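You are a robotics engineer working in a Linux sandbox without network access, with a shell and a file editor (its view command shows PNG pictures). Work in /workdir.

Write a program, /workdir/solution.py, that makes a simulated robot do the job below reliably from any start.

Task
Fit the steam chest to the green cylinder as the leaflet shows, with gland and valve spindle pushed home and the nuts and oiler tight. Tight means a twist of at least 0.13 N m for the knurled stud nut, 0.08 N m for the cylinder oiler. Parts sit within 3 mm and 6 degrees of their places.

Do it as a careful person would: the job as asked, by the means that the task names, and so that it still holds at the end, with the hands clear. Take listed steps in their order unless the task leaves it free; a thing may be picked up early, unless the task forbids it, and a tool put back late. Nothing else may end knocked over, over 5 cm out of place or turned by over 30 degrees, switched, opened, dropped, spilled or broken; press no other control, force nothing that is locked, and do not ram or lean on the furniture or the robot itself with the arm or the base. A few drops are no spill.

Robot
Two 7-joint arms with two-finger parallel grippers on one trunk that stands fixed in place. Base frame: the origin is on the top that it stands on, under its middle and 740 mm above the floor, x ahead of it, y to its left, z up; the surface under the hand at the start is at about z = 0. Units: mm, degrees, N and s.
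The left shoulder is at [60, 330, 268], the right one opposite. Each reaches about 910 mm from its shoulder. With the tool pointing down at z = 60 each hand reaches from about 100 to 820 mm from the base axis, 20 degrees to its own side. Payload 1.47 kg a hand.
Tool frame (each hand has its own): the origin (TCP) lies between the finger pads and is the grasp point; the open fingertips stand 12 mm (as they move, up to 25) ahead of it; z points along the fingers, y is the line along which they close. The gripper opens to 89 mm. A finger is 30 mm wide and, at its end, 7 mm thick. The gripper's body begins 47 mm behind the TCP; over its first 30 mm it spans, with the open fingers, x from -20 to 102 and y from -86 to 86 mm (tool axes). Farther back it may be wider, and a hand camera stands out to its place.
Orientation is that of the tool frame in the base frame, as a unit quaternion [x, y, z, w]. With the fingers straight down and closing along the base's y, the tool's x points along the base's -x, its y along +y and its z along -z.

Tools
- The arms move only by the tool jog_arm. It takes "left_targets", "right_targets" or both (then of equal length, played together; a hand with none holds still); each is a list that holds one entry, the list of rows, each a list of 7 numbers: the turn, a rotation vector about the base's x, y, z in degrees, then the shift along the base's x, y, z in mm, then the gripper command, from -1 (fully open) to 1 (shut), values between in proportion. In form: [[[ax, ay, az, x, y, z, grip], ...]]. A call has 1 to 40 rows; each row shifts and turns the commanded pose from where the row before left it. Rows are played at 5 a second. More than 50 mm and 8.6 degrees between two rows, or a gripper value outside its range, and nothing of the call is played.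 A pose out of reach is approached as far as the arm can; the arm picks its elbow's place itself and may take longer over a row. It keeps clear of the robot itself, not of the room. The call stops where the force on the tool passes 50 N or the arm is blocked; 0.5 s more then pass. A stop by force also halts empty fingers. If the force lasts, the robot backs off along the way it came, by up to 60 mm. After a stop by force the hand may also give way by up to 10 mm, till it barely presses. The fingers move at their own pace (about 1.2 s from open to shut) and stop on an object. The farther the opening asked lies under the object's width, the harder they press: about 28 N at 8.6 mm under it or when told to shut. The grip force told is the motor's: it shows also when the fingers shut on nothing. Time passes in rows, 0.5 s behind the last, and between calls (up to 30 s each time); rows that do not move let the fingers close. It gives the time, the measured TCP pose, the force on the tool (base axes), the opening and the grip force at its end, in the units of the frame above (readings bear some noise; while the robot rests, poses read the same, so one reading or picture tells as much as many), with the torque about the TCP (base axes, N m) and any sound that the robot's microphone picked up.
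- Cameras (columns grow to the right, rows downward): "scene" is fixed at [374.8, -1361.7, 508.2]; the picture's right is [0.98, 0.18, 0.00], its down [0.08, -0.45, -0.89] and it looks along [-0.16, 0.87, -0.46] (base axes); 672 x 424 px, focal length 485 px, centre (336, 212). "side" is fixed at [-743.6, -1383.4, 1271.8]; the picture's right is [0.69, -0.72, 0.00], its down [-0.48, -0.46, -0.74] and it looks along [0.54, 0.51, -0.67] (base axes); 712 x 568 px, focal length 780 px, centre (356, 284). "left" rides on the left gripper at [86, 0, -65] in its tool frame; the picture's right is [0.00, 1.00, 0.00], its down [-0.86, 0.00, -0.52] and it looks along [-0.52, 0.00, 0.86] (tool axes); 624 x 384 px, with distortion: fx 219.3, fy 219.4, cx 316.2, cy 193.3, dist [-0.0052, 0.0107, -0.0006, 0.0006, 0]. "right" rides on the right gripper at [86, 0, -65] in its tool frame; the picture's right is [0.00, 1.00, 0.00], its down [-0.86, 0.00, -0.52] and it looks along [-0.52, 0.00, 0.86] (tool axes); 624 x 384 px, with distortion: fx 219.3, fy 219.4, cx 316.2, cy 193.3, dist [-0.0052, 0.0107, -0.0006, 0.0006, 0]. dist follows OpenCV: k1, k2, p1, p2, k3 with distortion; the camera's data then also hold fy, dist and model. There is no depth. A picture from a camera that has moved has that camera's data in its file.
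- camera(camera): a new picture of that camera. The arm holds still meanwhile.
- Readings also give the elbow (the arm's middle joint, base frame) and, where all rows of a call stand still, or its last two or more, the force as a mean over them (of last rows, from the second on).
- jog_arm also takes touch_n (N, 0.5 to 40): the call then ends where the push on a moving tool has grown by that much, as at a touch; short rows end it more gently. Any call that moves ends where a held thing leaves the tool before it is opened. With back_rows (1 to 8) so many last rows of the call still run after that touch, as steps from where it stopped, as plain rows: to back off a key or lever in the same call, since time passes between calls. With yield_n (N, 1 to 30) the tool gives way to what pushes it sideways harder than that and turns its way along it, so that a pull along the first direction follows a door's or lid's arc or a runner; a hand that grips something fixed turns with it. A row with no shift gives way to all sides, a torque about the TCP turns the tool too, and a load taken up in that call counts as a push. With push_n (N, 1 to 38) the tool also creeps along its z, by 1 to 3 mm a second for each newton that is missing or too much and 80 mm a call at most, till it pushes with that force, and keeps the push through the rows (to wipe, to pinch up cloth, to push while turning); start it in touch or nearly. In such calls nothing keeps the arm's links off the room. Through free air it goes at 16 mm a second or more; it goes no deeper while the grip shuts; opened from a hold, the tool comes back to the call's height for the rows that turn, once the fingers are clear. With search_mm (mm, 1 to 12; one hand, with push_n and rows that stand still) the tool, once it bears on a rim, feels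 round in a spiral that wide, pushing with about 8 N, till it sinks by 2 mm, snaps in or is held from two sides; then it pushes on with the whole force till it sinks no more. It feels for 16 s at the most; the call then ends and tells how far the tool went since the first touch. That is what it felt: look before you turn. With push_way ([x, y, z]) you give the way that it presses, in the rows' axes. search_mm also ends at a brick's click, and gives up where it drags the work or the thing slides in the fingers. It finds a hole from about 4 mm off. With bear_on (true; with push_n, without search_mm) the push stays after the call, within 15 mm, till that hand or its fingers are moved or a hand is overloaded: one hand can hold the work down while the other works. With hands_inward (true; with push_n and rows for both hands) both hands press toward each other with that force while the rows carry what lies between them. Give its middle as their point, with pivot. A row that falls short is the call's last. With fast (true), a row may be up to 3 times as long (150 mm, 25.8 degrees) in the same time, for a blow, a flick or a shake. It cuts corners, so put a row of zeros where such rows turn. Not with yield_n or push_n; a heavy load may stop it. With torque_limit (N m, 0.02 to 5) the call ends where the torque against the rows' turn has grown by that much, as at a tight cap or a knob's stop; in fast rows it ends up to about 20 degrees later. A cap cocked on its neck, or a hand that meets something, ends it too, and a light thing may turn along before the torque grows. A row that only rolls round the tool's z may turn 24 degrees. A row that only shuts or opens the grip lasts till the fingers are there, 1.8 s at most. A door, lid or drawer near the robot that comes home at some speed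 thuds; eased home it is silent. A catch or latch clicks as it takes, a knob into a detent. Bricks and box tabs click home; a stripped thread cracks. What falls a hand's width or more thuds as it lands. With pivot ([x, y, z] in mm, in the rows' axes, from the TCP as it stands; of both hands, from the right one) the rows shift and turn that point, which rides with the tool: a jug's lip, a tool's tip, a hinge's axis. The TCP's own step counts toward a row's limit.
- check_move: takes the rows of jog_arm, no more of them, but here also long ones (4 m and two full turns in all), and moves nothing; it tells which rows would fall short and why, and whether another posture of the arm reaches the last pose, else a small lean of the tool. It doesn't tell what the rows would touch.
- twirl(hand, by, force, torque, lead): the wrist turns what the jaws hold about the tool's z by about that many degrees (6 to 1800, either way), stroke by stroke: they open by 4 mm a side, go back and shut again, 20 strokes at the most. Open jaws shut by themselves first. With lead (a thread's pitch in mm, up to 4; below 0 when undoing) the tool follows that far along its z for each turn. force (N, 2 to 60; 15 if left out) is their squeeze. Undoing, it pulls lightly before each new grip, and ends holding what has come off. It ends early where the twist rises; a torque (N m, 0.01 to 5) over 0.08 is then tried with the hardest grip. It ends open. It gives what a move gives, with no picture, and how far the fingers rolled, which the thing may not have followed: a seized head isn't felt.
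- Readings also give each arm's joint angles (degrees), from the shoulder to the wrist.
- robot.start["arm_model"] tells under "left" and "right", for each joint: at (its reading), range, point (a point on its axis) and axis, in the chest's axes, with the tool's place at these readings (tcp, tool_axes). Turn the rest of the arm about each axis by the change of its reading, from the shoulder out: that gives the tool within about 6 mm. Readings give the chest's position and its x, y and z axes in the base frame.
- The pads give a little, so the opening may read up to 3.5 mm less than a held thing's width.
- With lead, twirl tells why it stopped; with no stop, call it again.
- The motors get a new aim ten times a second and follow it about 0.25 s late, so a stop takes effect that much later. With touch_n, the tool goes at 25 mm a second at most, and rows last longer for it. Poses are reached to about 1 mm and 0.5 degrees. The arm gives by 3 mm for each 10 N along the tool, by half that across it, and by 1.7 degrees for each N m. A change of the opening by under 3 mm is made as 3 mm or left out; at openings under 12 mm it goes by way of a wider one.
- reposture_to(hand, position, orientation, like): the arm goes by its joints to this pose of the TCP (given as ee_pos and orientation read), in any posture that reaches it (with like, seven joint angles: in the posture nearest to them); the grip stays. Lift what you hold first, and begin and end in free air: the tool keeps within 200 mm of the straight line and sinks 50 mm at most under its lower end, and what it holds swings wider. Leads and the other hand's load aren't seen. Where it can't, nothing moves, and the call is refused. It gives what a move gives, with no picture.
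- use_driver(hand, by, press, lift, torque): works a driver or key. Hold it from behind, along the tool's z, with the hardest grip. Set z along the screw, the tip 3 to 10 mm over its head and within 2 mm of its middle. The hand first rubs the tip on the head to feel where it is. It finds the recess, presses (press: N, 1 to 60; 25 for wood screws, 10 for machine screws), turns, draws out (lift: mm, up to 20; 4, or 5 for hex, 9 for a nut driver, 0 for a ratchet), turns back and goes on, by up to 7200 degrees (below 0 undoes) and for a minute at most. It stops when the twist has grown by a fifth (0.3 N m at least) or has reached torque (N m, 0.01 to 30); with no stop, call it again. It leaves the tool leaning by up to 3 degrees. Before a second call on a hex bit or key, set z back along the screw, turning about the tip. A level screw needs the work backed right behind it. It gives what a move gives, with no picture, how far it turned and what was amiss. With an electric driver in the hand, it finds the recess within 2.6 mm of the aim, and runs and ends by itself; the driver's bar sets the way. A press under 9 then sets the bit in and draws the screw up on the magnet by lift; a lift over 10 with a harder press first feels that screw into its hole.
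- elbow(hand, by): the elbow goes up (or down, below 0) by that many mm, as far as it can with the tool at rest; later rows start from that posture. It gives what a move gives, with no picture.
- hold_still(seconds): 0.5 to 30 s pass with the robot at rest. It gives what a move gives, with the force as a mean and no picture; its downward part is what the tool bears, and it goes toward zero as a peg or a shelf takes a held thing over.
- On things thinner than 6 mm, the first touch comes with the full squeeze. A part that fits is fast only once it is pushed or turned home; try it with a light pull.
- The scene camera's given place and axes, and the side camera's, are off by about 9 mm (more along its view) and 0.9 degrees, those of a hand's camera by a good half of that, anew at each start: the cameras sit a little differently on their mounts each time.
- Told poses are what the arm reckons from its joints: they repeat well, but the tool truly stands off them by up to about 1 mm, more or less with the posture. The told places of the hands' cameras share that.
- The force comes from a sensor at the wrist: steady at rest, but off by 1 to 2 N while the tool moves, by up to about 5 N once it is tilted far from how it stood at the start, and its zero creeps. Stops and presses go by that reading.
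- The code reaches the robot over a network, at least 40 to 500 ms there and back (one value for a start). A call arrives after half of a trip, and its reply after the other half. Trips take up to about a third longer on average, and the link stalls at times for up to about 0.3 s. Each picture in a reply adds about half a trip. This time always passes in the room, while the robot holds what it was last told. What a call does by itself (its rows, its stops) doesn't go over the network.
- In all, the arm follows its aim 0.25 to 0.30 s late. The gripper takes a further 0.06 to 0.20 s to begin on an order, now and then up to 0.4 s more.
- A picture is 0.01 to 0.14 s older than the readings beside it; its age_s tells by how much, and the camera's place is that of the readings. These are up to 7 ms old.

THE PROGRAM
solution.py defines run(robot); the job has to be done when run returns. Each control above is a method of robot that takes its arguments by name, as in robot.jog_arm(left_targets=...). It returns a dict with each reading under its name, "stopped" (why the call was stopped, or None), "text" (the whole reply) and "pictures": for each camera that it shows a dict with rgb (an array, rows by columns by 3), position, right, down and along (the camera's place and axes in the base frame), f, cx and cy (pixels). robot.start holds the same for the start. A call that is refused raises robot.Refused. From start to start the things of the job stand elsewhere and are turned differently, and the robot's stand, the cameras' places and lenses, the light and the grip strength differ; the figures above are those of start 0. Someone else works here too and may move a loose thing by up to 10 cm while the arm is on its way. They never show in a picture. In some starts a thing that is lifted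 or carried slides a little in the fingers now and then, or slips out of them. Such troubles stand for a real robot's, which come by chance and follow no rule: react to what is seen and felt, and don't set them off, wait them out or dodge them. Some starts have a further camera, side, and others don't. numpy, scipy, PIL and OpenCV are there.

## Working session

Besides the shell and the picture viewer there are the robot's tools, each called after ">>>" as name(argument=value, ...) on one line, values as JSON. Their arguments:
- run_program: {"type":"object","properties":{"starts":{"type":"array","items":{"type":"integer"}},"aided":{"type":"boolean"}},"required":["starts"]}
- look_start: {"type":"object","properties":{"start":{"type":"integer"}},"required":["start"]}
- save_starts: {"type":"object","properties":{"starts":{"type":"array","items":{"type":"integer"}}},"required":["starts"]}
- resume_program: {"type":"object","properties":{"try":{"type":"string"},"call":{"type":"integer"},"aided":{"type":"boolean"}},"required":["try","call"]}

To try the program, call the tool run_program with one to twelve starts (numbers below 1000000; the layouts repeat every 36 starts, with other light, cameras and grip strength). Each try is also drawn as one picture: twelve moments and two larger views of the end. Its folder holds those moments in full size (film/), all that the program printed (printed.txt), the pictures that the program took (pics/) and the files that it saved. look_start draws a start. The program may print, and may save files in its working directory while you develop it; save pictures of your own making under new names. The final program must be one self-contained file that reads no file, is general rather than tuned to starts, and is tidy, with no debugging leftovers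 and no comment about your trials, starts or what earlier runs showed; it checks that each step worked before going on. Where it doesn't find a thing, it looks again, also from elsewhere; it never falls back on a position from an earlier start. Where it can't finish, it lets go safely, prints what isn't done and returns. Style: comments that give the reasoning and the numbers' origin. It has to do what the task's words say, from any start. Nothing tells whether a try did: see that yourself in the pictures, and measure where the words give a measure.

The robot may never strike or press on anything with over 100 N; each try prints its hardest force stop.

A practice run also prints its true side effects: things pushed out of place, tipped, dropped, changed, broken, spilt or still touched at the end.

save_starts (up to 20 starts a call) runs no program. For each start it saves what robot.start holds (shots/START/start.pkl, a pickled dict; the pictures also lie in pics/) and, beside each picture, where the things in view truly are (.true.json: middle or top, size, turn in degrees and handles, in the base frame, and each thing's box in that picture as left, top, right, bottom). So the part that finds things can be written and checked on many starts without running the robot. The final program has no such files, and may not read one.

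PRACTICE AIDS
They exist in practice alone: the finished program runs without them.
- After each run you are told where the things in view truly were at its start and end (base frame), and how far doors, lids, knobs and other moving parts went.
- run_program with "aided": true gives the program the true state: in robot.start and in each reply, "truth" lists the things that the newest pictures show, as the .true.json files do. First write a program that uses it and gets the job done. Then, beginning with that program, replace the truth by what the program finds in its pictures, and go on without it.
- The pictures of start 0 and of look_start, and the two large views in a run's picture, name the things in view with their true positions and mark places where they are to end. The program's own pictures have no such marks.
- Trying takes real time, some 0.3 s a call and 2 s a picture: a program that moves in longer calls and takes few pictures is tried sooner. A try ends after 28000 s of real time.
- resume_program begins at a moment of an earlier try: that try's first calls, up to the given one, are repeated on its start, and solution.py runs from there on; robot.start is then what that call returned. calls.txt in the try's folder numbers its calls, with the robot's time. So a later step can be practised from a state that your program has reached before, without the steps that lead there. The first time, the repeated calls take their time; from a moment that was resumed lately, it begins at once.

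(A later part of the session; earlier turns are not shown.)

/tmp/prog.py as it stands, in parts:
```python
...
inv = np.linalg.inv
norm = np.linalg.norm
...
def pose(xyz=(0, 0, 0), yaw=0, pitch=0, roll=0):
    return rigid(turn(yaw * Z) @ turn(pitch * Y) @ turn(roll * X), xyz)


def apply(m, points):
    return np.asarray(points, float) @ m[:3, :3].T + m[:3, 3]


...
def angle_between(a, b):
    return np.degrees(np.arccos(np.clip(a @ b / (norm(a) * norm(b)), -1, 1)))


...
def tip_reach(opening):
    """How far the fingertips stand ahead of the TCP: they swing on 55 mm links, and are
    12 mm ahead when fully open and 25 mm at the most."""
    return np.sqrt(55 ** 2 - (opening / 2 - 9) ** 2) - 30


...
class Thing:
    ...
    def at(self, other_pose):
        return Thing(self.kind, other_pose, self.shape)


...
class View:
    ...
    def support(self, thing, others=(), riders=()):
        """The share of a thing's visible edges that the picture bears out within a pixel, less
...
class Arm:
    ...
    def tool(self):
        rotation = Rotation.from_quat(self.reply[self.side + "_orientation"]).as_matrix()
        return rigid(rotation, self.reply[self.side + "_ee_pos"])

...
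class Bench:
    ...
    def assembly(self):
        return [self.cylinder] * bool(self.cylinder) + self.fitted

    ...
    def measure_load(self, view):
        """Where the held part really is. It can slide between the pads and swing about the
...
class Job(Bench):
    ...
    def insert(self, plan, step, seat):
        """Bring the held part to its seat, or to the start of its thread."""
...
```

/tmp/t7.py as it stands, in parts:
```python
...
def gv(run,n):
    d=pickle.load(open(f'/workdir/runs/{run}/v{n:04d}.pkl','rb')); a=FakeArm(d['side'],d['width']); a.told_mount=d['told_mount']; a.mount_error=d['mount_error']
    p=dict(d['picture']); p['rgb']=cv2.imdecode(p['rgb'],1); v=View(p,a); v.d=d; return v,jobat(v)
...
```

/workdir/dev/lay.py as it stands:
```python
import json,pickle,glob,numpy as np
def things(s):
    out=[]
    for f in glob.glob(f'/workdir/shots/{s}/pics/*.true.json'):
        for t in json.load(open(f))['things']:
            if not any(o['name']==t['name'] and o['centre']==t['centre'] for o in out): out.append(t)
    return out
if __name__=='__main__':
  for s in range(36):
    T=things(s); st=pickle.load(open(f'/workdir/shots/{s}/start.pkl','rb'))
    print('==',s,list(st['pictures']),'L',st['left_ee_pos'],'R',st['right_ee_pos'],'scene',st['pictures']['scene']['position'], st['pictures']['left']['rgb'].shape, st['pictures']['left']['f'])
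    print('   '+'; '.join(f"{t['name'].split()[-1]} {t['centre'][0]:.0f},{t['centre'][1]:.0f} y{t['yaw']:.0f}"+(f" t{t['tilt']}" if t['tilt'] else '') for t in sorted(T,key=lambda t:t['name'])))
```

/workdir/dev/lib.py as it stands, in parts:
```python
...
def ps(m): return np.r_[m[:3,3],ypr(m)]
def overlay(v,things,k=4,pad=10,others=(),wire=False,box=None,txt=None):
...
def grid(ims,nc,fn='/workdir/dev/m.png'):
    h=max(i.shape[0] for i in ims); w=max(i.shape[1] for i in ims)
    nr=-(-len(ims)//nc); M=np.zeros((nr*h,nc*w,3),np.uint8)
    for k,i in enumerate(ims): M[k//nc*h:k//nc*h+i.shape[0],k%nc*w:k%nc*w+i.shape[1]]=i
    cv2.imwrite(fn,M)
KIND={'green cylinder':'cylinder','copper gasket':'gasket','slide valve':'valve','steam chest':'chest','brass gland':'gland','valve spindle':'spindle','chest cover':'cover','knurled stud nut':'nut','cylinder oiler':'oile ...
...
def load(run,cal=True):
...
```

```bash
cd /workdir && sed -n '/^class Arm/,$p' src/d_motion.py
```

```text
class Arm:
    CRUISE = 200        # an empty hand's height: 25 mm of finger and 15 to spare over the oiler

    def __init__(self, robot, side):
        self.robot, self.side, self.reply = robot, side, robot.start
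        model = robot.start["arm_model"][side]
        self.shoulder = np.add(robot.start["chest position"], model["point"][0])
        self.roll_sign = np.sign(np.dot(model["axis"][6], model["tool_axes"][2]))
        self.told_mount = inv(self.tool) @ camera_pose(robot.start["pictures"][side])
        self.mount_error, self.calibrated = np.eye(4), False
        self.mat_colour = np.array([-0.25, 0, 4.4])     # as View.colours last measured it
        self.aim, self.landings = self.tool, 1      # the pose that the motors were last told
        self.opening = FULL_OPENING
        self.holding = self.in_hand = None          # a Thing, and its pose in the tool frame
        self.held_width = self.taken_from = None    # as it was taken: the opening, and its pose
        self.way_out = None                         # from a seat: the pose to withdraw to
        self.parked = False

    @property
    def tool(self):
        rotation = Rotation.from_quat(self.reply[self.side + "_orientation"]).as_matrix()
        return rigid(rotation, self.reply[self.side + "_ee_pos"])

    @property
    def width(self):
        return self.reply[self.side + "_width"]

    @property
    def force(self):
        return np.array(self.reply[self.side + "_force"], float)

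    @property
    def wrench(self):
        """The force and the torque on the tool."""
        return np.array([self.force, self.reply[self.side + "_wrist_torque"]], float)

    @property
    def roll(self):
        """The last joint's angle, counted about the tool's z."""
        return self.roll_sign * self.reply[self.side + "_joint angles"][6]

    def look(self):
        return View(self.robot.camera(camera=self.side)["pictures"][self.side], self)

    def rows(self, start, poses, step, angle):
        grip = float(np.clip(1 - 2 * self.opening / FULL_OPENING, -1, 1))
        rows = []
        for a, b in zip([start] + poses, poses):
            shift, degrees = difference(a, b)
            count = max(1, int(np.ceil(max(norm(shift) / step, norm(degrees) / angle) - 1e-6)))
            rows += [[*map(float, np.r_[degrees, shift] / count), grip]] * count
        return rows

    def take_reply(self, reply, touching):
        """Keep track of the commanded pose. The joints move in steps, so single readings
        scatter by 0.3 mm about it; in free air their running mean tells it better."""
        self.reply, self.parked = reply, False
        shift, degrees = difference(self.aim, self.tool)
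        fell_short = not touching and (norm(shift) > 4 or norm(degrees) > 2)
        if reply["stopped"] or fell_short:
            self.aim, self.landings = self.tool, 0
        elif not touching:
            self.landings = min(self.landings + 1, 5)
            self.aim = moved(self.aim, shift / self.landings, degrees / self.landings)
        if self.holding:
            self.holding.pose = self.tool @ self.in_hand
            if "left the tool" in (reply["stopped"] or "") or self.width < self.held_width - 6:
                part, self.holding = self.holding, None
                part.lost = True
                raise Setback(f"the {part.kind} slipped out of the fingers")
        if "passed its limit" in (reply["stopped"] or ""):
            if self.holding and self.way_out is None:       # the load may have hooked on to it
                self.way_out = moved(self.tool, 20 * Z)
            raise Setback("the hand met something")
        if "leant on" in reply["text"] and not touching:
            raise FellShort("the arm met something")
        if fell_short and not reply["stopped"]:
            raise FellShort("the arm fell short of its aim")

    def move(self, *poses, step=40, angle=8, touching=False, **options):
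        """Go through the poses in straight lines. Returns why the call ended early, or None."""
        rows = self.rows(self.aim, list(poses), step, angle)
        for first in range(0, len(rows), 40):
            for row in rows[first:first + 40]:
                self.aim = moved(self.aim, row[3:6], row[:3])
            reply = self.robot.jog_arm(**{self.side + "_targets": [rows[first:first + 40]]},
                                       **options)
            self.take_reply(reply, touching)
            if reply["stopped"]:
                return reply["stopped"]
        return None

    def shift(self, by, **options):
        return self.move(moved(self.aim, by), **options)

    def true_up(self, goal):
        """The arm stops up to 1 mm off its aim; take that out, as far as the readings show it."""
        for _ in range(3):
            shift = (goal - self.tool)[:3, 3] * (1, 1, 0)
            if norm(shift) > 0.35:
                self.shift(np.clip(0.8 * shift, -1, 1), touching=True)

    def press(self, poses, newtons, way, **options):
        """Go through poses while the robot's force control keeps up a push along a way."""
        stopped = self.move(*poses, push_n=newtons, push_way=[float(c) for c in way],
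                            touching=True, **options)
        self.aim = moved(self.aim, ((self.tool - self.aim)[:3, 3] @ way) * way)
        return stopped

    def wiggle(self, way, radius):
        """Push a part lightly along a way while it circles three times, out and back in, and
        rocks a little, so that it passes over the place where it drops in."""
        a = unit(np.cross(way, Y if abs(way[2]) > 0.5 else Z))
        b, phases = np.cross(way, a), np.linspace(0, np.pi, 25)[1:]
        self.press([moved(self.aim, radius * abs(np.sin(t)) ** 0.7
                          * (np.cos(6 * t) * a + np.sin(6 * t) * b), 0.4 * np.sin(10 * t) * way)
                    for t in phases], 3, way)

    def relax(self, zero, way, turning=True):
        """Follow what has pushed the tool across a way, or twisted it, since the wrench read
        zero. The arm gives by 1.5 to 3 mm for 10 N, and by 1.7 degrees for each N m."""
        force, torque = self.wrench - zero
        force, torque = force - (force @ way) * way, (torque @ way) * way * turning
        if norm(force) > 1 or norm(torque) > 0.08:
            self.move(moved(self.aim, np.clip(0.2 * force, -2, 2), 1.7 * torque), touching=True)

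    def grip(self, opening):
        self.opening = float(np.clip(opening, 0, FULL_OPENING))
        self.move(self.aim, touching=True)

    def twirl(self, degrees, twist, pitch):
        """Screw down what is between the fingers. Returns after how many degrees it took the
        twist; infinite if it never did."""
        self.holding = None
        self.take_reply(self.robot.twirl(hand=self.side, by=degrees, force=20, torque=twist,
                                         lead=pitch), touching=True)
        self.aim, self.opening = self.tool, self.width
        took_twist = "rose to the torque" in (self.reply["stopped"] or "")
        return self.reply["fingers rolled"] if took_twist else np.inf

    def can_follow(self, poses):
        """Ask the robot whether the arm reaches all of these poses, one after the other. It
        takes the fingers as they stand, so empty ones first close as far as they are meant to."""
        if not self.holding and self.width > self.opening + 5:
            self.grip(self.opening)
        for step in (60, 120, 240):     # check_move takes long rows, but no more than 40
            kept = [self.aim]
            for here, following in zip(poses, poses[1:]):
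                (shift, degrees), onward = difference(kept[-1], here), difference(here, following)
                corner = min(norm(shift), norm(onward[0])) > 3 and \
                    angle_between(shift, onward[0]) > 50
                if corner or norm(shift) + 2 * norm(degrees) > step:
                    kept.append(here)
            if len(kept) <= 40:
                rows = self.rows(self.aim, kept[1:] + poses[-1:], 1e4, 180)
                try:
                    reply = self.robot.check_move(**{self.side + "_targets": [rows]})
                except self.robot.Refused:
                    return False
                return "fall short" not in reply["text"]
        return False

    def usual_roll(self, tool):
        """About where the last joint stands at a pose, with the elbow up."""
        return wrap(heading(tool[:3, 3] - self.shoulder) + 180 - attitude(tool)[0])

    def out_in_the_open(self, place, berth):
        """A place moved ahead until the hand can turn freely there: 260 mm from the arm's
        own column, 200 mm from the other arm's and from the mast at the origin, plus berth."""
        place = np.array(place, float)
        x, y = self.shoulder[:2]
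        for column_x, column_y, radius in ((x, y, 260), (x, -y, 200), (0, 0, 200)):
            radius += berth
            if abs(place[1] - column_y) < radius:
                place[0] = max(place[0], column_x + np.sqrt(radius ** 2
                                                            - (place[1] - column_y) ** 2))
        return place

    def routes(self, goal, ground, berth):
        """Lists of poses that lead to a goal, one for each way round that the wrist may have.
        The hand leaves the columns before it turns, and keeps 15 mm clear of the ground. With
        a wider berth, or if it leans far, it stands upright in between."""
        a, b = (np.r_[m[:3, 3], attitude(m)] for m in (self.aim, goal))
        usual = self.roll + wrap(self.usual_roll(self.aim) - self.roll)
        swing = wrap(heading(b[:3] - self.shoulder) - heading(a[:3] - self.shoulder))
        final = self.usual_roll(goal)
        finals = [f for f in (final, final - 360 * np.sign(final)) if abs(f) < 215]
        for final in sorted(finals, key=lambda f: abs(f - usual) * (abs(f) < 185) + 9 * abs(f)
                            * (abs(f) >= 185)):
            b[3] = a[3] + swing - (final - usual)
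            turning = abs(b[3] - a[3]) > 30
            stops, open_legs = [a, b], []
            if turning or berth or norm(b[:2] - a[:2]) > 110:
                leave, enter = (self.out_in_the_open(end, berth) for end in (a, b))
                upright = [g * (1, 1, 1, 1, 0, 0) if berth or turning and abs(g[4]) > 22 else g
                           for g in (leave, enter)]
                stops, open_legs = [a, leave, *upright, enter, b], [1, 2, 3]
            places, in_the_open = [a], [False]
            for leg, (p, q) in enumerate(zip(stops, stops[1:])):
                count = int(np.ceil(max(norm((q - p)[:2]) / 36, norm((q - p)[3:]) / 7.6)))
                for t in np.arange(1, count + 1) / max(count, 1):
                    place = p + (q - p) * t
                    places.append(self.out_in_the_open(place, berth) if leg in open_legs else place)
                    in_the_open.append(leg in open_legs)
            places = np.array(places)
            places[:, 2] = self.heights(places, np.array(in_the_open), a[2], b[2], ground)
            poses = [tool_pose(p[:3], *p[3:]) for p in places]
            yield poses[int(places[0, 2] < a[2] + 1):] + [goal] * int(
                places[-1, 2] > b[2] + 0.01 or len(places) == 1)

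    def heights(self, places, in_the_open, first, last, ground):
        """The tool's height along a way. The arm cuts corners by some 30 mm, so it rises that
        much ahead of a high thing, and it does not dip between two of them. A load is carried
        low, so that it can't fall far."""
        body, cruise = self.body(), 0 if self.holding else self.CRUISE
        run = np.r_[0, np.cumsum(norm(np.diff(places[:, :2], axis=0), axis=1))]
        needed = np.array([15 - ground.room(apply(tool_pose(p[:3] * (1, 1, 0), *p[3:]), body), 15)
                           for p in places])
        apart = np.abs(run[:, None] - run)
        z = (needed - 1.5 * np.maximum(apart - 36, 0)).max(1)
        z[[0, -1]] = needed[[0, -1]]
        climb = np.minimum(first + 1.5 * run, last + 1.5 * (run[-1] - run))
        z = np.maximum(z, np.where(in_the_open, np.minimum(climb, cruise), 0))
        z = np.maximum(z, np.maximum(first - 1.2 * run, last - 1.2 * (run[-1] - run)))
        return np.minimum(np.maximum.accumulate(z), np.maximum.accumulate(z[::-1])[::-1])

    def body(self):
        """Points on the hand and on its load, in the tool frame."""
        load = [apply(self.in_hand, self.holding.shape.skin)] if self.holding else []
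        return np.vstack([hand_shape(round(self.opening)).skin, *load])

    def travel(self, goal, ground, then=(), berth=0):
        """Go to a pose over whatever lies between; False if the arm can't, or can't go on to
        the poses in then."""
        for poses in self.routes(goal, ground, berth):
            if self.can_follow(poses + list(then)):
                way = [self.aim] + poses
                try:
                    stopped = self.move(*poses, step=49, angle=8.5)
                except FellShort:
                    # It keeps farther from the robot than the check foresaw: back out again.
                    reached = np.argmin([norm(np.r_[difference(self.tool, at)]) for at in way])
                    self.move(*way[reached::-1][:5], touching=True)
                    self.aim = self.tool
                    return False
                if stopped:
                    raise Setback(stopped)
                return True
        return False

    def strain(self, tool):
        """How awkward a pose is likely to be for this arm; infinite if it is out of reach."""
        return self.strain_at(apply(tool, -WRIST * Z)) + 0.6 * max(0, abs(self.usual_roll(tool)) - 140)

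    def strain_at(self, wrist):
        """The same for a place of the last joint. That reaches 724 mm from the shoulder, and
        check_move lets it come no nearer than some 190 mm to either column's axis; to its own,
        140 mm once it is 70 mm above the shoulder."""
        wrist = wrist - self.shoulder
        radius = norm(wrist[:2])
        stretch = np.hypot(radius - 76, wrist[2]) + 76
        # The forearm also has to pass the mast, and the other arm's column with its bulky joints.
        mast, other = (norm(foot - np.clip(foot @ wrist[:2] / radius ** 2, 0, 1) * wrist[:2])
                       for foot in ((-50, 0) - self.shoulder[:2], -2 * self.shoulder[:2] * (0, 1)))
        if stretch > 730 or min(radius + np.clip(0.6 * wrist[2], 0, 40), other) < 180 or mast < 80:
            return np.inf
        return (0.6 * max(0, 250 - radius) + 0.3 * max(0, stretch - 620) + 0.02 * radius
                + 0.8 * max(0, 160 - mast) + 0.6 * max(0, 260 - other))
```

```bash
cd /workdir && sed -n '/^6[1-9] /,+0p;/^7[0-9] /p' runs/068_start1181/log.txt | cut -c1-420 | head -14; cat > /tmp/h6.py <<'EOF'
import sys; sys.path.insert(0,'/tmp'); sys.path.insert(0,'/workdir/dev')
from t7 import *
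import warnings; warnings.simplefilter('ignore')
ims=[]
run=sys.argv[1]
for n in map(int,sys.argv[2:]):
    v,j=gv(run,n); s=v.arm.holding
    tr=[(t['centre'],t['tilt'],t['yaw']) for t in v.d['truth'] if KIND.get(t['name'])==s.kind]
    s.pose=v.tool@v.arm.in_hand; p0=s.pose
    ims.append(overlay(v,[s]+j.assembly(),k=1.5,box=(0,0,624,384),txt='%d before'%n)); s0=v.support(s,j.assembly())
    ok=j.measure_load(v); R=v.tool[:3,:3]
    print(n,ok,tr,'held',s.at(p0).centre,ps(p0),'meas',s.centre,ps(s.pose),round(s0,2),round(v.support(s,j.assembly()),2))
    ims.append(overlay(v,[s]+j.assembly(),k=1.5,box=(0,0,624,384),txt='after'))
grid(ims[:16],2)
EOF
grep -n "camera" runs/068_start1181/log.txt | awk -F'[: ]' '$2>295 && $2<330{print $2}' | tr '\n' ' '; grep -A14 "grasp cover" runs/068_start1181/log.txt | cut -c1-200 | head -18; python /tmp/h6.py 068_start1181 61
```

```text
61 camera left
62 126s jog_a l 4  [284.2  50.4 158.9  90.6 -19.7  -0.1] e [ 9.3 28.4  1.7] F [0.3, -0.2, -0.6] T [0.04, 0.04, -0.01] w 13.9 J7 -38.9 el 542 stopped in row 4 (left hand): the force on the tool passed its limit at 50 N (the readings are from  ['head pan, tilt: [0.5, 65.3]']
63 128s jog_a l 7 {'touch_n': 9} [284.2  50.6 179.   90.6 -19.7  -0.1] e [0.  0.2 0.1] F [0.4, 0.0, -1.1] T [-0.02, 0.07, -0.02] w 13.9 J7 -37.6 el 537  ['head pan, tilt: [0.5, 65.3]']
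64 130s jog_a l 7 {'touch_n': 9} [284.7  50.6 199.6  90.6 -19.7  -0.1] e [0.5 0.2 0.7] F [0.0, -0.4, -0.8] T [0.06, -0.01, 0.0] w 13.9 J7 -36.8 el 533  ['head pan, tilt: [0.5, 65.3]']
65 check left 13 every row is in reach
66 138s jog_a l 31  [230.1 305.6  69.9 -63.9 -19.9  -0.1] e [0.3 0.9 0.6] F [0.3, -0.1, -0.9] T [0.05, 0.07, 0.02] w 13.9 J7 135.5 el 530  ['head pan, tilt: [0.5, 65.3]']
67 camera left
68 140s jog_a l 6 {'touch_n': 6} [228.7 303.6  44.5 -64.  -20.    0. ] e [-1.1 -1.1  0.2] F [0.3, -0.3, -0.5] T [0.04, 0.05, 0.0] w 13.9 J7 138.2 el 545  ['head pan, tilt: [0.5, 65.3]']
69 142s jog_a l 8 {'touch_n': 2} [229.1 304.9  39.1 -64.  -20.    0. ] e [-0.7  0.2  1.8] F [0.3, 0.0, -0.2] T [0.03, 0.06, 0.01] w 13.9 J7 138.8 el 548 stopped in row 8 (left hand): the force on the tool changed by as much as was asked; the commanded p ['head pan, tilt: [0.5, 65.3]']
70 143s jog_a l 1  [229.  304.9  39.1 -64.  -20.    0. ] e [-0.1  0.   0. ] F [0.3, 0.2, -0.3] T [0.0, 0.07, 0.01] w 26.1 J7 138.8 el 548  ['head pan, tilt: [0.5, 65.3]']
71 145s jog_a l 3  [229.5 304.8  49.2 -63.9 -20.    0. ] e [ 0.4 -0.1  0.1] F [0.2, 0.0, -0.1] T [0.02, 0.06, 0.0] w 26.1 J7 137.5 el 542  ['head pan, tilt: [0.5, 65.3]']
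72 146s jog_a l 3  [229.7 304.5  84.1 -64.  -20.    0. ] e [ 0.6 -0.4  0. ] F [0.4, 0.0, -0.1] T [0.02, 0.09, 0.0] w 26.1 J7 134.3 el 522  ['head pan, tilt: [0.5, 65.3]']
73 check left 15 every row is in reach
74 155s jog_a l 40  [262.9  28.3 199.3  30.6  -2.1  -0.1] e [-0.4  1.  -0.7] F [0.0, 0.1, -0.2] T [0.0, 0.02, 0.0] w 88.8 J7 -87.3 el 559  ['head pan, tilt: [0.5, 65.3]']
298 307 326 329    # grasp cover (array([0., 1., 0.]), 58)  [337.55 134.93  25.53   3.34 -10.     0.  ] 0.0
301 549s jog_a l 14 {'touch_n': 6} [337.6 134.2  26.5   3.4  -9.9   0.2] e [ 0.  -0.7  1. ] F [0.0, 0.2, 0.3] T [-0.02, 0.0, 0.0] w 71.9 J7 -153.4 el 555  ['head pan, tilt: [0.5, 65.3]']
302 551s jog_a l 1  [337.6 134.3  26.5   3.4  -9.9   0.2] e [ 0.  -0.4  0.7] F [0.2, -0.2, 0.2] T [-0.1, 0.04, 0.01] w 58.1 J7 -153.4 el 555  ['head pan, tilt: [0.5, 65.3]']
303 552s jog_a l 2  [336.8 134.7  31.3   3.4  -9.9   0.2] e [-0.8 -0.  -0.5] F [-0.3, 0.0, -2.1] T [0.01, -0.04, -0.02] w 58.1 J7 -153.0 el 556  ['head pan, tilt: [0.5, 65.3]']
304 554s jog_a l 4  [337.5 134.7  58.7   3.4  -9.9   0.2] e [-0.1 -0.   0.9] F [-0.1, -0.4, -2.2] T [0.01, 0.01, -0.01] w 58.1 J7 -151.1 el 561  ['head pan, tilt: [0.5, 65.3]']
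305 check left 7 every row is in reach
306 557s jog_a l 14  [296.8  73.5 179.1  90.5 -10.1  -0.1] e [-0.  -0.3  0.5] F [0.1, 0.0, -3.3] T [0.0, 0.0, 0.0] w 58.1 J7 -57.3 el 554  ['head pan, tilt: [0.5, 65.3]']
307 camera left
   # assembly [296.87  15.42  -0.29 -89.3    0.03   0.  ] 0.85 132
308 559s jog_a l 2  [296.4  41.7 178.6  90.3  -9.6  -0.1] e [-0.1  0.3 -0.1] F [-0.3, 3.3, -2.2] T [0.1, -0.04, -0.07] w 58.1 J7 -53.4 el 560  ['head pan, tilt: [0.5, 65.3]']
309 560s jog_a l 4 {'touch_n': 5} [296.4  40.7 178.7  90.4 -10.1  -0.1] e [-0.1 -0.7 18.5] F [-0.2, 0.0, -3.1] T [-0.07, -0.03, 0.01] w 58.1 J7 -53.6 el 560 stopped in row 2 (left hand): the force on 
310 561s jog_a l 39 {'touch_n': 3} [296.6  40.8 178.7  90.6 -10.1  -0.1] e [ 0.2  0.1 46.5] F [-0.5, 0.2, -2.4] T [-0.06, -0.06, 0.02] w 58.1 J7 -53.5 el 560 stopped in row 3 (left hand): the force on
   # slide cover 44.5 [-0.3   0.2   0.7   0.01 -0.03  0.01]
311 567s jog_a l 24 {'push_n': 3, 'push_way': [0.0, 0.0, -1.0]} [296.1  41.8 178.8  90.9 -10.1   0.1] e [-0.5  1.   0.1] F [-0.8, 0.1, 0.2] T [-0.01, -0.01, 0.01] w 58.1 J7 -53.2 el 560  ['head pan, t
312 568s jog_a l 39 {'touch_n': 3} [295.9  42.1 178.8  90.9  -9.9   0.1] e [-0.7  1.3 46.5] F [-0.4, 0.3, -1.4] T [0.03, -0.02, 0.0] w 58.1 J7 -53.2 el 560 stopped in row 3 (left hand): the force on t
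--
   # grasp cover (array([0., 1., 0.]), 58)  [301.1  137.37  23.73 -76.83   0.     0.  ] 0.0
351 666s jog_a l 14 {'touch_n': 6} [301.3 136.1  23.6 -76.5  -0.2   0. ] e [ 0.2 -1.3 -0.1] F [0.2, 0.3, 0.4] T [-0.05, 0.03, -0.01] w 71.6 J7 137.5 el 563  ['head pan, tilt: [0.5, 65.3]']
61 True [([318.0, 78.0, 140.0], 0, 90.0), ([293.0, 343.0, 21.0], 0, -64.0)] held [318.77  77.27 139.35] [318.78  77.27 138.35 -89.44   0.16   0.11] meas [318.61  78.36 139.15] [318.61  78.37 138.15 -89.38   0.2    0.05] 0.57 0.97
```

View /workdir/dev/m.png

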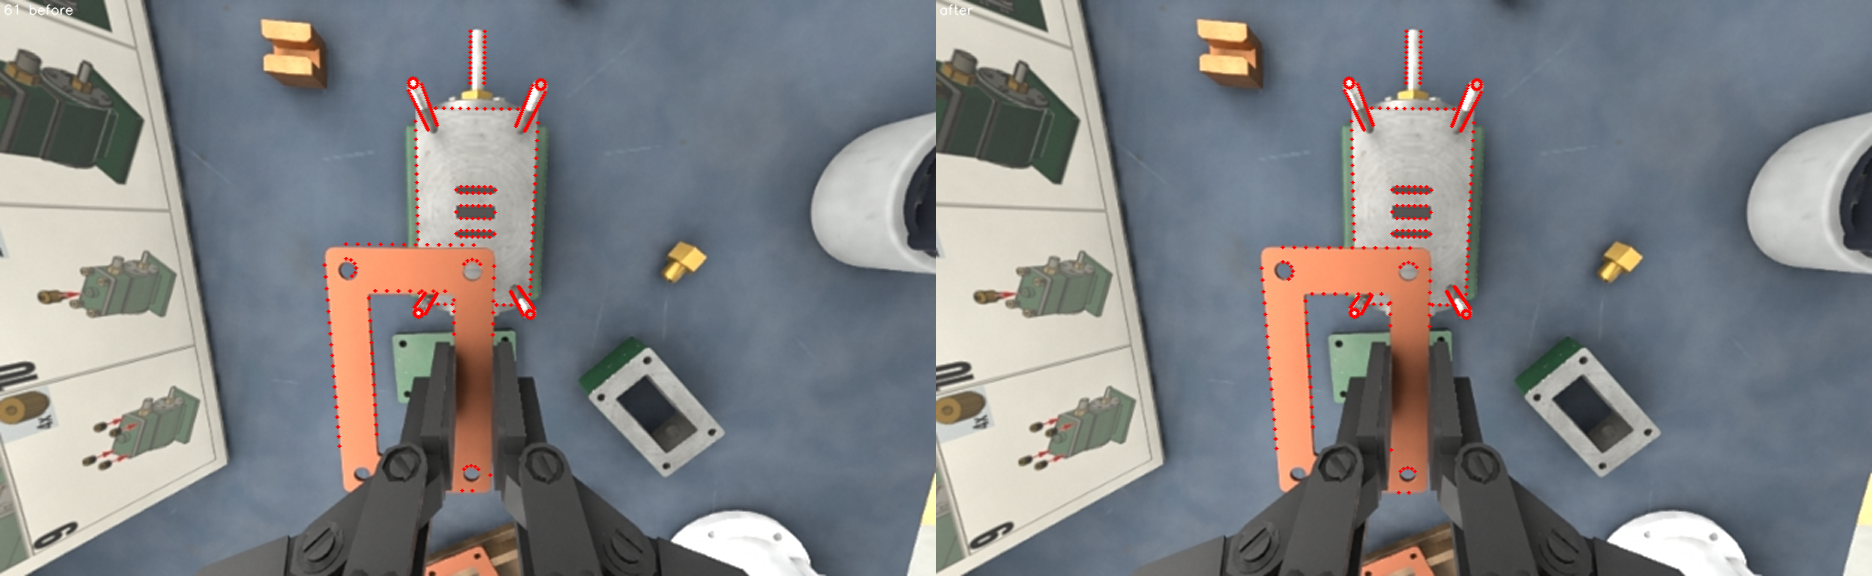

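```bash
cd /workdir && python /tmp/h6.py 068_start1181 307; cat > /tmp/h7.py <<'EOF'
import sys,re; sys.path.insert(0,'/tmp'); sys.path.insert(0,'/workdir/dev')
from t7 import *
import warnings; warnings.simplefilter('ignore')
from multiprocessing import Pool
def one(run):
    out=[]
    for f in sorted(glob.glob(f'runs/{run}/v*.pkl')):
        n=int(f[-8:-4]); d=pickle.load(open(f,'rb'))
        if not d.get('holding'): continue
        v,j=gv(run,n); s=v.arm.holding; p0=v.tool@v.arm.in_hand
        tr=[(np.array(t['centre']),t['tilt']) for t in v.d['truth'] if KIND.get(t['name'])==s.kind]
        tr=min(tr,key=lambda t:norm(t[0]-v.tool[:3,3])) if tr else None
        ok=j.measure_load(v); s.pose=v.tool@v.arm.in_hand
        out.append((run,n,s.kind,ok,round(v.support(s,j.assembly()),2),None if tr is None else (round(norm(tr[0]-s.centre),1),tr[1],round(angle_between(s.pose[:3,2],Z)))))
    return out
runs=[os.path.basename(r) for r in sorted(glob.glob('runs/06[028]*')) if os.path.exists(r+'/log.txt')]
with Pool(2) as p: R=sum(p.map(one,runs),[])
print(len(R))
for r in R:
    if not r[3] or r[5] is None or r[5][0]>4.5: print(r)
EOF
time python /tmp/h7.py
```

```text
307 False [([297.0, 70.0, 122.0], 82, -88.0)] held [298.2   46.58 164.78] [298.23  46.58 152.28 -89.36  -0.01   0.15] meas [298.33  36.31 171.33] [298.4   36.33 158.83 -89.45   0.12   0.33] 0.01 0.24
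586
('060_start1083', 228, 'spindle', True, 0.61, (np.float64(4.7), 13, 0))
('060_start1092', 347, 'nut', False, 0.02, (np.float64(4.4), 178, 0))
('060_start1092', 530, 'nut', False, -0.26, (np.float64(3.3), 90, 0))
('060_start1092', 550, 'nut', False, -0.28, (np.float64(3.2), 90, 0))
('060_start1092', 567, 'nut', False, -0.3, (np.float64(3.0), 90, 0))
('060_start1112', 198, 'chest', True, 0.98, (np.float64(15.9), 13, 4))
('060_start1112', 201, 'chest', True, 1.0, (np.float64(22.8), 15, 2))
('062_start1120', 209, 'spindle', True, 0.59, (np.float64(9.2), 15, 8))
('062_start1120', 212, 'spindle', True, 0.64, (np.float64(8.9), 17, 0))
('068_start1178', 369, 'cover', True, 0.56, (np.float64(6.2), 5, 3))
('068_start1178', 393, 'cover', True, 0.97, (np.float64(6.5), 17, 8))
('068_start1178', 435, 'cover', True, 0.84, (np.float64(18.5), 21, 7))
('068_start1178', 451, 'cover', True, 0.84, (np.float64(19.0), 107, 90))
('068_start1181', 307, 'cover', False, 0.01, (np.float64(48.8), 82, 0))
('068_start1184', 169, 'valve', True, 0.16, (np.float64(5.1), 0, 0))
real	0m22.808s
user	0m39.519s
sys	0m4.171s
```

View /workdir/dev/m.png

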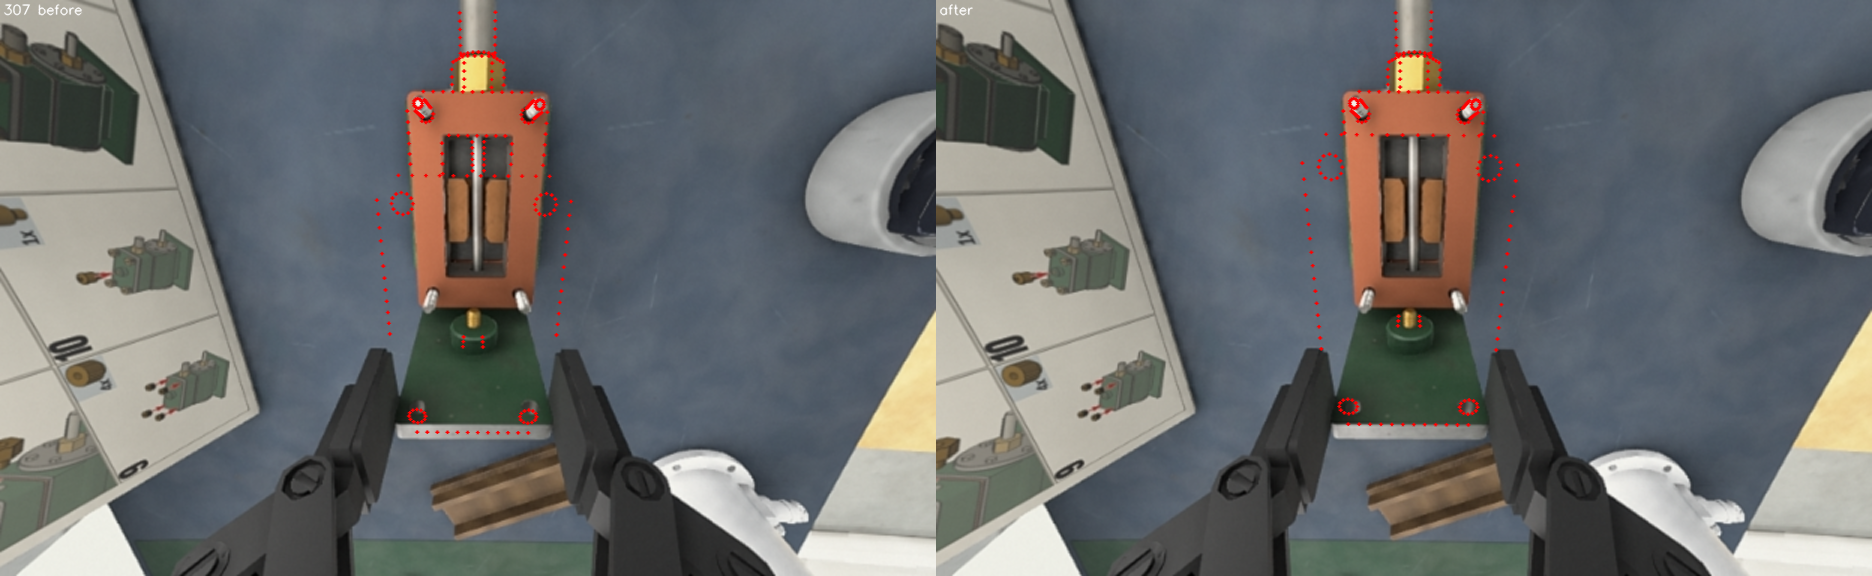

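```bash
cd /workdir && cat > /tmp/h8.py <<'EOF'
import sys,re; sys.path.insert(0,'/tmp'); sys.path.insert(0,'/workdir/dev')
from t7 import *
import warnings; warnings.simplefilter('ignore')
for run in [os.path.basename(r) for r in sorted(glob.glob('runs/06[028]*')+glob.glob('runs/05[39]*')) if os.path.exists(r+'/log.txt')]:
    for f in sorted(glob.glob(f'runs/{run}/v*.pkl')):
        n=int(f[-8:-4]); d=pickle.load(open(f,'rb'))
        if d.get('holding')!=sys.argv[1]: continue
        h=d['in_hand']; pad=apply(inv(h),tip_reach(58)*Z)
        tr=[(t['tilt']) for t in d['truth'] if KIND.get(t['name'])==sys.argv[1]]
        print(run,n,'tip',pad.round(1),'lean',round(angle_between(h[:3,2],-Z)),'tilt',tr)
EOF
python /tmp/h8.py cover; cat dev/q9.py; grep "=====\|SETBACK\|# " runs/068_start1178/log.txt | awk '/===== 7/{f=1} /===== 8/{f=0} f' | cut -c1-170 | grep -v assembly
```

```text
from lib import *
import lay
class FR:
    def __init__(s,st): s.start=st
def feasible(job,arm,tool,op):
    w=apply(tool,-WRIST*Z); r=[norm((w-a.shoulder)[:2]) for a in job.arms]
    sk=hand_shape(round(op)).skin; sk=apply(tool,sk[sk[:,2]>-200]); sk=sk[sk[:,2]<330]
    for a in job.arms:
        d=(sk-a.shoulder)[:,:2]; n=norm(d,axis=1)
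        if (n<66+16*np.clip(d[:,0]/n,0,1)**2).any(): return False
    return min(r)>200 and abs(arm.usual_roll(tool))<174
def rig(job,log):
    """pretend to move"""
    for a in job.arms:
        a.travel=lambda goal,g,then=(),berth=0,a=a: all(feasible(job,a,t,a.opening) for t in [goal,*then]) or bool(log.append('x'))
        def mv(*p,a=a,**k): a.aim=p[-1]; a.reply=dict(a.reply,**{a.side+'_ee_pos':p[-1][:3,3]})
        a.move=mv
    job.use=lambda a:None
    def pick(part,goals,screwed=False,most=4):
        for pl in plans(job.arms,part,goals,job.ground(part),screwed):
            if feasible(job,pl.arm,part.pose@pl.grip,pl.opening) and feasible(job,pl.arm,pl.goal@pl.grip,pl.opening):
                log.append(f"{pl.arm.side[0]}{attitude(part.pose@pl.grip)[1]:.0f}{'~' if abs(attitude(part.pose@pl.grip)[2])>6 else ''}/{attitude(pl.goal@pl.grip)[1]:.0f}"+('w' if pl.hold.cost>5 else '')+('g' if pl.opening-pl.hold.width<9 else '')+' '); part.stand=None; job.cur=part; return pl
            log.append('x')
    job.pick_up=pick; job.lift=lambda a:None
    def put(arm,goal,berth=0): job.cur.pose=goal; return True
    job.put_down=put
    sh=job.shove
    def shove(p): log.append("SHOVE "); return sh(p)
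    job.shove=shove; job.look_for=lambda p:(_ for _ in ()).throw(Setback("lost"))
def note(*a): pass
import builtins
if __name__=='__main__':
  globals()['note']=note; Bench.shove.__globals__['note']=note
  for s in map(int,sys.argv[1:]):
    job=Job(FR(pickle.load(open(f'/workdir/shots/{s}/start.pkl','rb')))); T=[x for x in map(from_truth,lay.things(s)) if x]
    c=[t for t in T if t.kind=='cylinder']
    if not c: print(s,'no cylinder'); continue
    job.cylinder=c[0]; job.parts=[t for t in T if t.kind!='cylinder']; out=[]; log=[]; rig(job,log)
    for p in job.parts:
        if on_stand(p): p.stand=Thing(STANDS[p.kind],p.pose); job.stands.append(p.stand)
    for a in job.arms: a.parked=True
    for step in STEPS:
        P=job.loose(step.kind)
        if not P: continue
        p=min(P,key=lambda p:norm(p.centre-job.cylinder.centre)); t0=time.time(); log.clear()
        try: pl,seat=job.fetch(p,step.seats,step.twist>0)
        except Setback as e: log.append('FAIL'); seat=step.seats[0]
        txt=''.join(log).strip()
        import re; txt=re.sub(r'x{3,}',lambda m:f'x{len(m[0])}:',txt)
        if not re.fullmatch(r'[lr]-?\d+/-?\d+',txt) or time.time()-t0>5: out.append(f'{step.kind[:4]} {txt}'+(f' [{time.time()-t0:.0f}s]' if time.time()-t0>5 else ''))
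        job.parts.remove(p); job.fitted.append(p); p.pose=job.cylinder.pose@seat
    print(s,f'({len(job.fitted)})','; '.join(out),flush=True)
===== 7 the cover cpu 85 real 611
   # grasp cover (array([0., 1., 0.]), 58)  [ 426.4   100.38   23.73 -126.12    0.      0.  ] 0.0
   # SETBACK the cover slipped out of the fingers
===== 7 the cover cpu 89 real 631
   # make_out cover (array([ 354.3 ,   11.16,   24.81,  -92.16,    6.49, -155.43]), array([0.95, 0.96, 0.  ]), True)
   # make_out cover (array([354.23,  10.48,  24.41,  87.7 ,  -6.41, 155.74]), array([0.98, 1.  , 0.  ]), True)
   # shove cover [352.71 -27.26  69.43   0.     0.     0.  ] [ -0.  -0. -40.]
   # make_out cover (array([ 364.57,    3.5 ,   24.52,  -98.56,   20.  , -180.  ]), array([0.88, 0.98, 1.  ]), False)
   # grasp cover (array([0., 1., 0.]), 58)  [361.34 -14.88  27.93 -99.02  10.    -0.  ] 0.0
   # grasp cover (array([0., 1., 0.]), 58)  [439.45 445.    54.77  90.1  -55.     0.  ] 0.0
   # slide cover 20.8 [-0.2   0.4   0.2  -0.11  0.   -0.02]
   # slide cover 20.8 [-0.3   0.2  -0.2  -0.08 -0.02  0.01]
   # slide cover 20.7 [-0.2   0.    0.5  -0.04  0.    0.  ]
   # slide cover 14.8 [-0.2   0.4   0.4  -0.08 -0.03  0.01]
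   # slide cover 15.0 [-0.3   0.2   0.1  -0.09 -0.03  0.01]
   # slide cover 14.4 [-0.3   0.3   0.4  -0.04 -0.02  0.02]
   # slide cover 15.0 [-0.4   0.3   0.3  -0.06 -0.04  0.02]
   # slide cover 14.9 [-0.2   0.    0.3  -0.03 -0.03  0.  ]
   # slide cover 26.5 [ 1.7   0.8  -0.1   0.03 -0.04 -0.03]
   # slide cover 19.1 [ 0.6   1.6   0.4  -0.02 -0.04  0.08]
   # slide cover 18.7 [ 1.7   1.3  -0.3   0.04 -0.07  0.08]
   # slide cover 16.5 [ 1.   -1.1  -0.6  -0.04 -0.04  0.06]
   # slide cover 14.5 [-0.3  -0.2   0.3   0.07  0.01 -0.02]
   # slide cover 14.2 [-0.3   3.5   2.1   0.08 -0.04  0.02]
   # slide cover 15.1 [ 0.    3.3   1.3   0.11 -0.01  0.04]
   # slide cover 14.6 [-0.3   5.1   2.    0.12  0.04  0.05]
   # slide cover 14.5 [-0.5   3.4   1.1   0.16 -0.01  0.06]
   # slide cover 27.9 [ 0.3   0.   -0.1   0.05  0.01  0.01]
   # slide cover 27.9 [ 0.3  -0.1  -0.2   0.07  0.01  0.01]
   # slide cover 27.9 [0.3  0.1  0.3  0.04 0.01 0.01]
   # slide cover 27.8 [ 0.4  -0.1   0.    0.04  0.04 -0.04]
   # slide cover 27.7 [ 0.6  -0.1  -0.3   0.07  0.04 -0.03]
   # SETBACK the cover catches on its way in
===== 7 the cover cpu 143 real 1208
   # shove cover [421.43 419.6   71.86  60.     0.     0.  ] [ -0.  -0. -40.]
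   # make_out cover (array([435.46, 449.  ,  25.18,  80.24, -21.44, 179.98]), array([0.92, 0.94, 0.  ]), True)
   # grasp cover (array([0., 1., 0.]), 58)  [434.18 442.33  29.94 -99.79 -43.     0.03] 0.0
   # grasp cover (array([0., 1., 0.]), 58)  [ 436.66  413.18   27.09 -134.82  -20.     -0.  ] 0.0
   # grasp cover (array([0., 1., 0.]), 58)  [ 419.83  398.29   63.83 -135.02  -43.     -0.  ] 0.0
   # slide cover 4.3 [ 0.1  -0.8  -0.1  -0.04 -0.01  0.01]
   # slide cover -0.7 [-0.1  -0.8   0.2   0.01 -0.01  0.02]
   # seated cover [-0.17  0.48  0.1 ] 0.22082677638198353 0.82 0.46Traceback (most recent call last):
  File "/tmp/h8.py", line 9, in <module>
    tr=[(t['tilt']) for t in d['truth'] if KIND.get(t['name'])==sys.argv[1]]
                             ~^^^^^^^^^
TypeError: 'NoneType' object is not iterable
```

```bash
cd /workdir && sed -i "s/in d\['truth'\] if/in d['truth'] or [] if/" /tmp/h8.py && python /tmp/h8.py cover | awk '{$1=$1};1' | column -c 200; ls shots | tr '\n' ' '
```

```text
0 1 10 11 12 13 14 15 16 17 18 19 2 20 21 22 23 24 25 26 27 28 29 3 30 31 32 33 34 35 4 5 6 7 8 9 bash: column: command not found
```

```bash
cd /workdir && python /tmp/h8.py cover | awk '{$1=$1};1' | sed 's/_start/ /' | paste - - ; python dev/q9.py $(seq 0 35) 2>&1 | grep -v Warn
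```

```text
053 11 414 tip [22.4 -0. 4.5] lean 175 tilt []	053 11 452 tip [0.4 0. 3.2] lean 0 tilt []
053 16 402 tip [-0.1 -0. 3. ] lean 0 tilt []	053 16 530 tip [ 4.7 -0. 13.9] lean 150 tilt []
053 22 406 tip [-0.9 0. 1.6] lean 0 tilt []	053 22 423 tip [-0.7 -0. 2.9] lean 0 tilt []
059 1010 246 tip [ 0.2 -0. 2.8] lean 0 tilt [0]	059 1030 255 tip [19.5 0. 10.2] lean 25 tilt [0]
059 1033 244 tip [-14.7 -0. 5.5] lean 10 tilt [1]	059 1043 250 tip [-0.6 0. 2.9] lean 0 tilt [0]
060 1081 277 tip [0.5 0. 3.9] lean 0 tilt [0]	060 1083 339 tip [-0.8 0. 2.6] lean 0 tilt [0]
060 1085 306 tip [-0.1 -0. 2.6] lean 0 tilt [0]	060 1088 329 tip [ 0.2 -0. 3.8] lean 0 tilt [0]
060 1092 272 tip [-0.1 -0. 4.1] lean 0 tilt [0]	060 1094 324 tip [ 1.5 -0. 11.3] lean 171 tilt [160]
060 1094 341 tip [ 9.4 -0. 14.5] lean 140 tilt [88]	060 1094 358 tip [ 8.7 -0. 15.6] lean 60 tilt [1]
060 1097 296 tip [-0.4 0. 3.5] lean 0 tilt [0]	062 1120 369 tip [-0.4 -0. 2.8] lean 0 tilt [0]
062 1122 251 tip [-0.4 0. 3.2] lean 0 tilt [1]	062 1123 273 tip [ 0.2 -0. 2.7] lean 0 tilt [0]
062 1125 265 tip [ 1. -0. 3.] lean 0 tilt [0]	062 1126 251 tip [-0.5 0. 3.4] lean 0 tilt [0]
062 1127 266 tip [0.4 0. 2.6] lean 0 tilt [0]	062 1129 282 tip [ 0.2 -0. 3.1] lean 0 tilt [0]
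062 1131 322 tip [-0.4 -0. 3.5] lean 0 tilt [0]	062 1131 349 tip [15.9 -0. 11.1] lean 38 tilt [0]
062 1132 266 tip [1. 0. 3.1] lean 0 tilt [0]	062 1134 312 tip [20.3 0. 1.8] lean 0 tilt [0]
062 1135 461 tip [-1.3 0. 2.9] lean 0 tilt [0]	068 1152 279 tip [-0.5 -0. 2.4] lean 0 tilt [0]
068 1164 234 tip [ 0.3 -0. 2.7] lean 0 tilt [0]	068 1167 282 tip [ 0.2 -0. 3.4] lean 0 tilt [0]
068 1172 254 tip [-0.7 -0. 3.3] lean 0 tilt [0]	068 1173 330 tip [0.7 0. 3.2] lean 0 tilt [0]
068 1176 252 tip [1. 0. 3.4] lean 0 tilt [0]	068 1178 351 tip [25.1 -0. 8.6] lean 150 tilt [89]
068 1178 369 tip [ 4.7 -0. 10.8] lean 35 tilt [5]	068 1178 393 tip [-3.6 -0.1 15.8] lean 38 tilt [17]
068 1178 435 tip [-5.6 -0.2 17.7] lean 46 tilt [21]	068 1178 451 tip [-7.5 -0.3 3.1] lean 39 tilt [107]
068 1178 491 tip [ 3.8 0. 12.3] lean 158 tilt [160]	068 1178 508 tip [ 9.1 -0. 14.4] lean 140 tilt [89]
068 1178 525 tip [-1.2 -0. 12.8] lean 47 tilt [0]	068 1179 363 tip [-0.7 -0. 2.8] lean 0 tilt [0]
068 1180 298 tip [-0.1 -0. 12.3] lean 159 tilt [160]	068 1180 315 tip [ 8.9 0. 14.9] lean 140 tilt [89]
068 1180 335 tip [ 9.4 -0. 14.1] lean 140 tilt [88]	068 1180 352 tip [ 8.3 0. 15.3] lean 60 tilt [1]
068 1181 307 tip [-22.4 -0. 5.6] lean 10 tilt [82]	068 1181 357 tip [-1.7 0. 3.7] lean 0 tilt [0]
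Still running in the background as job /tmp/bash_jobs.1000/788188f97ece (pid 26037).
```

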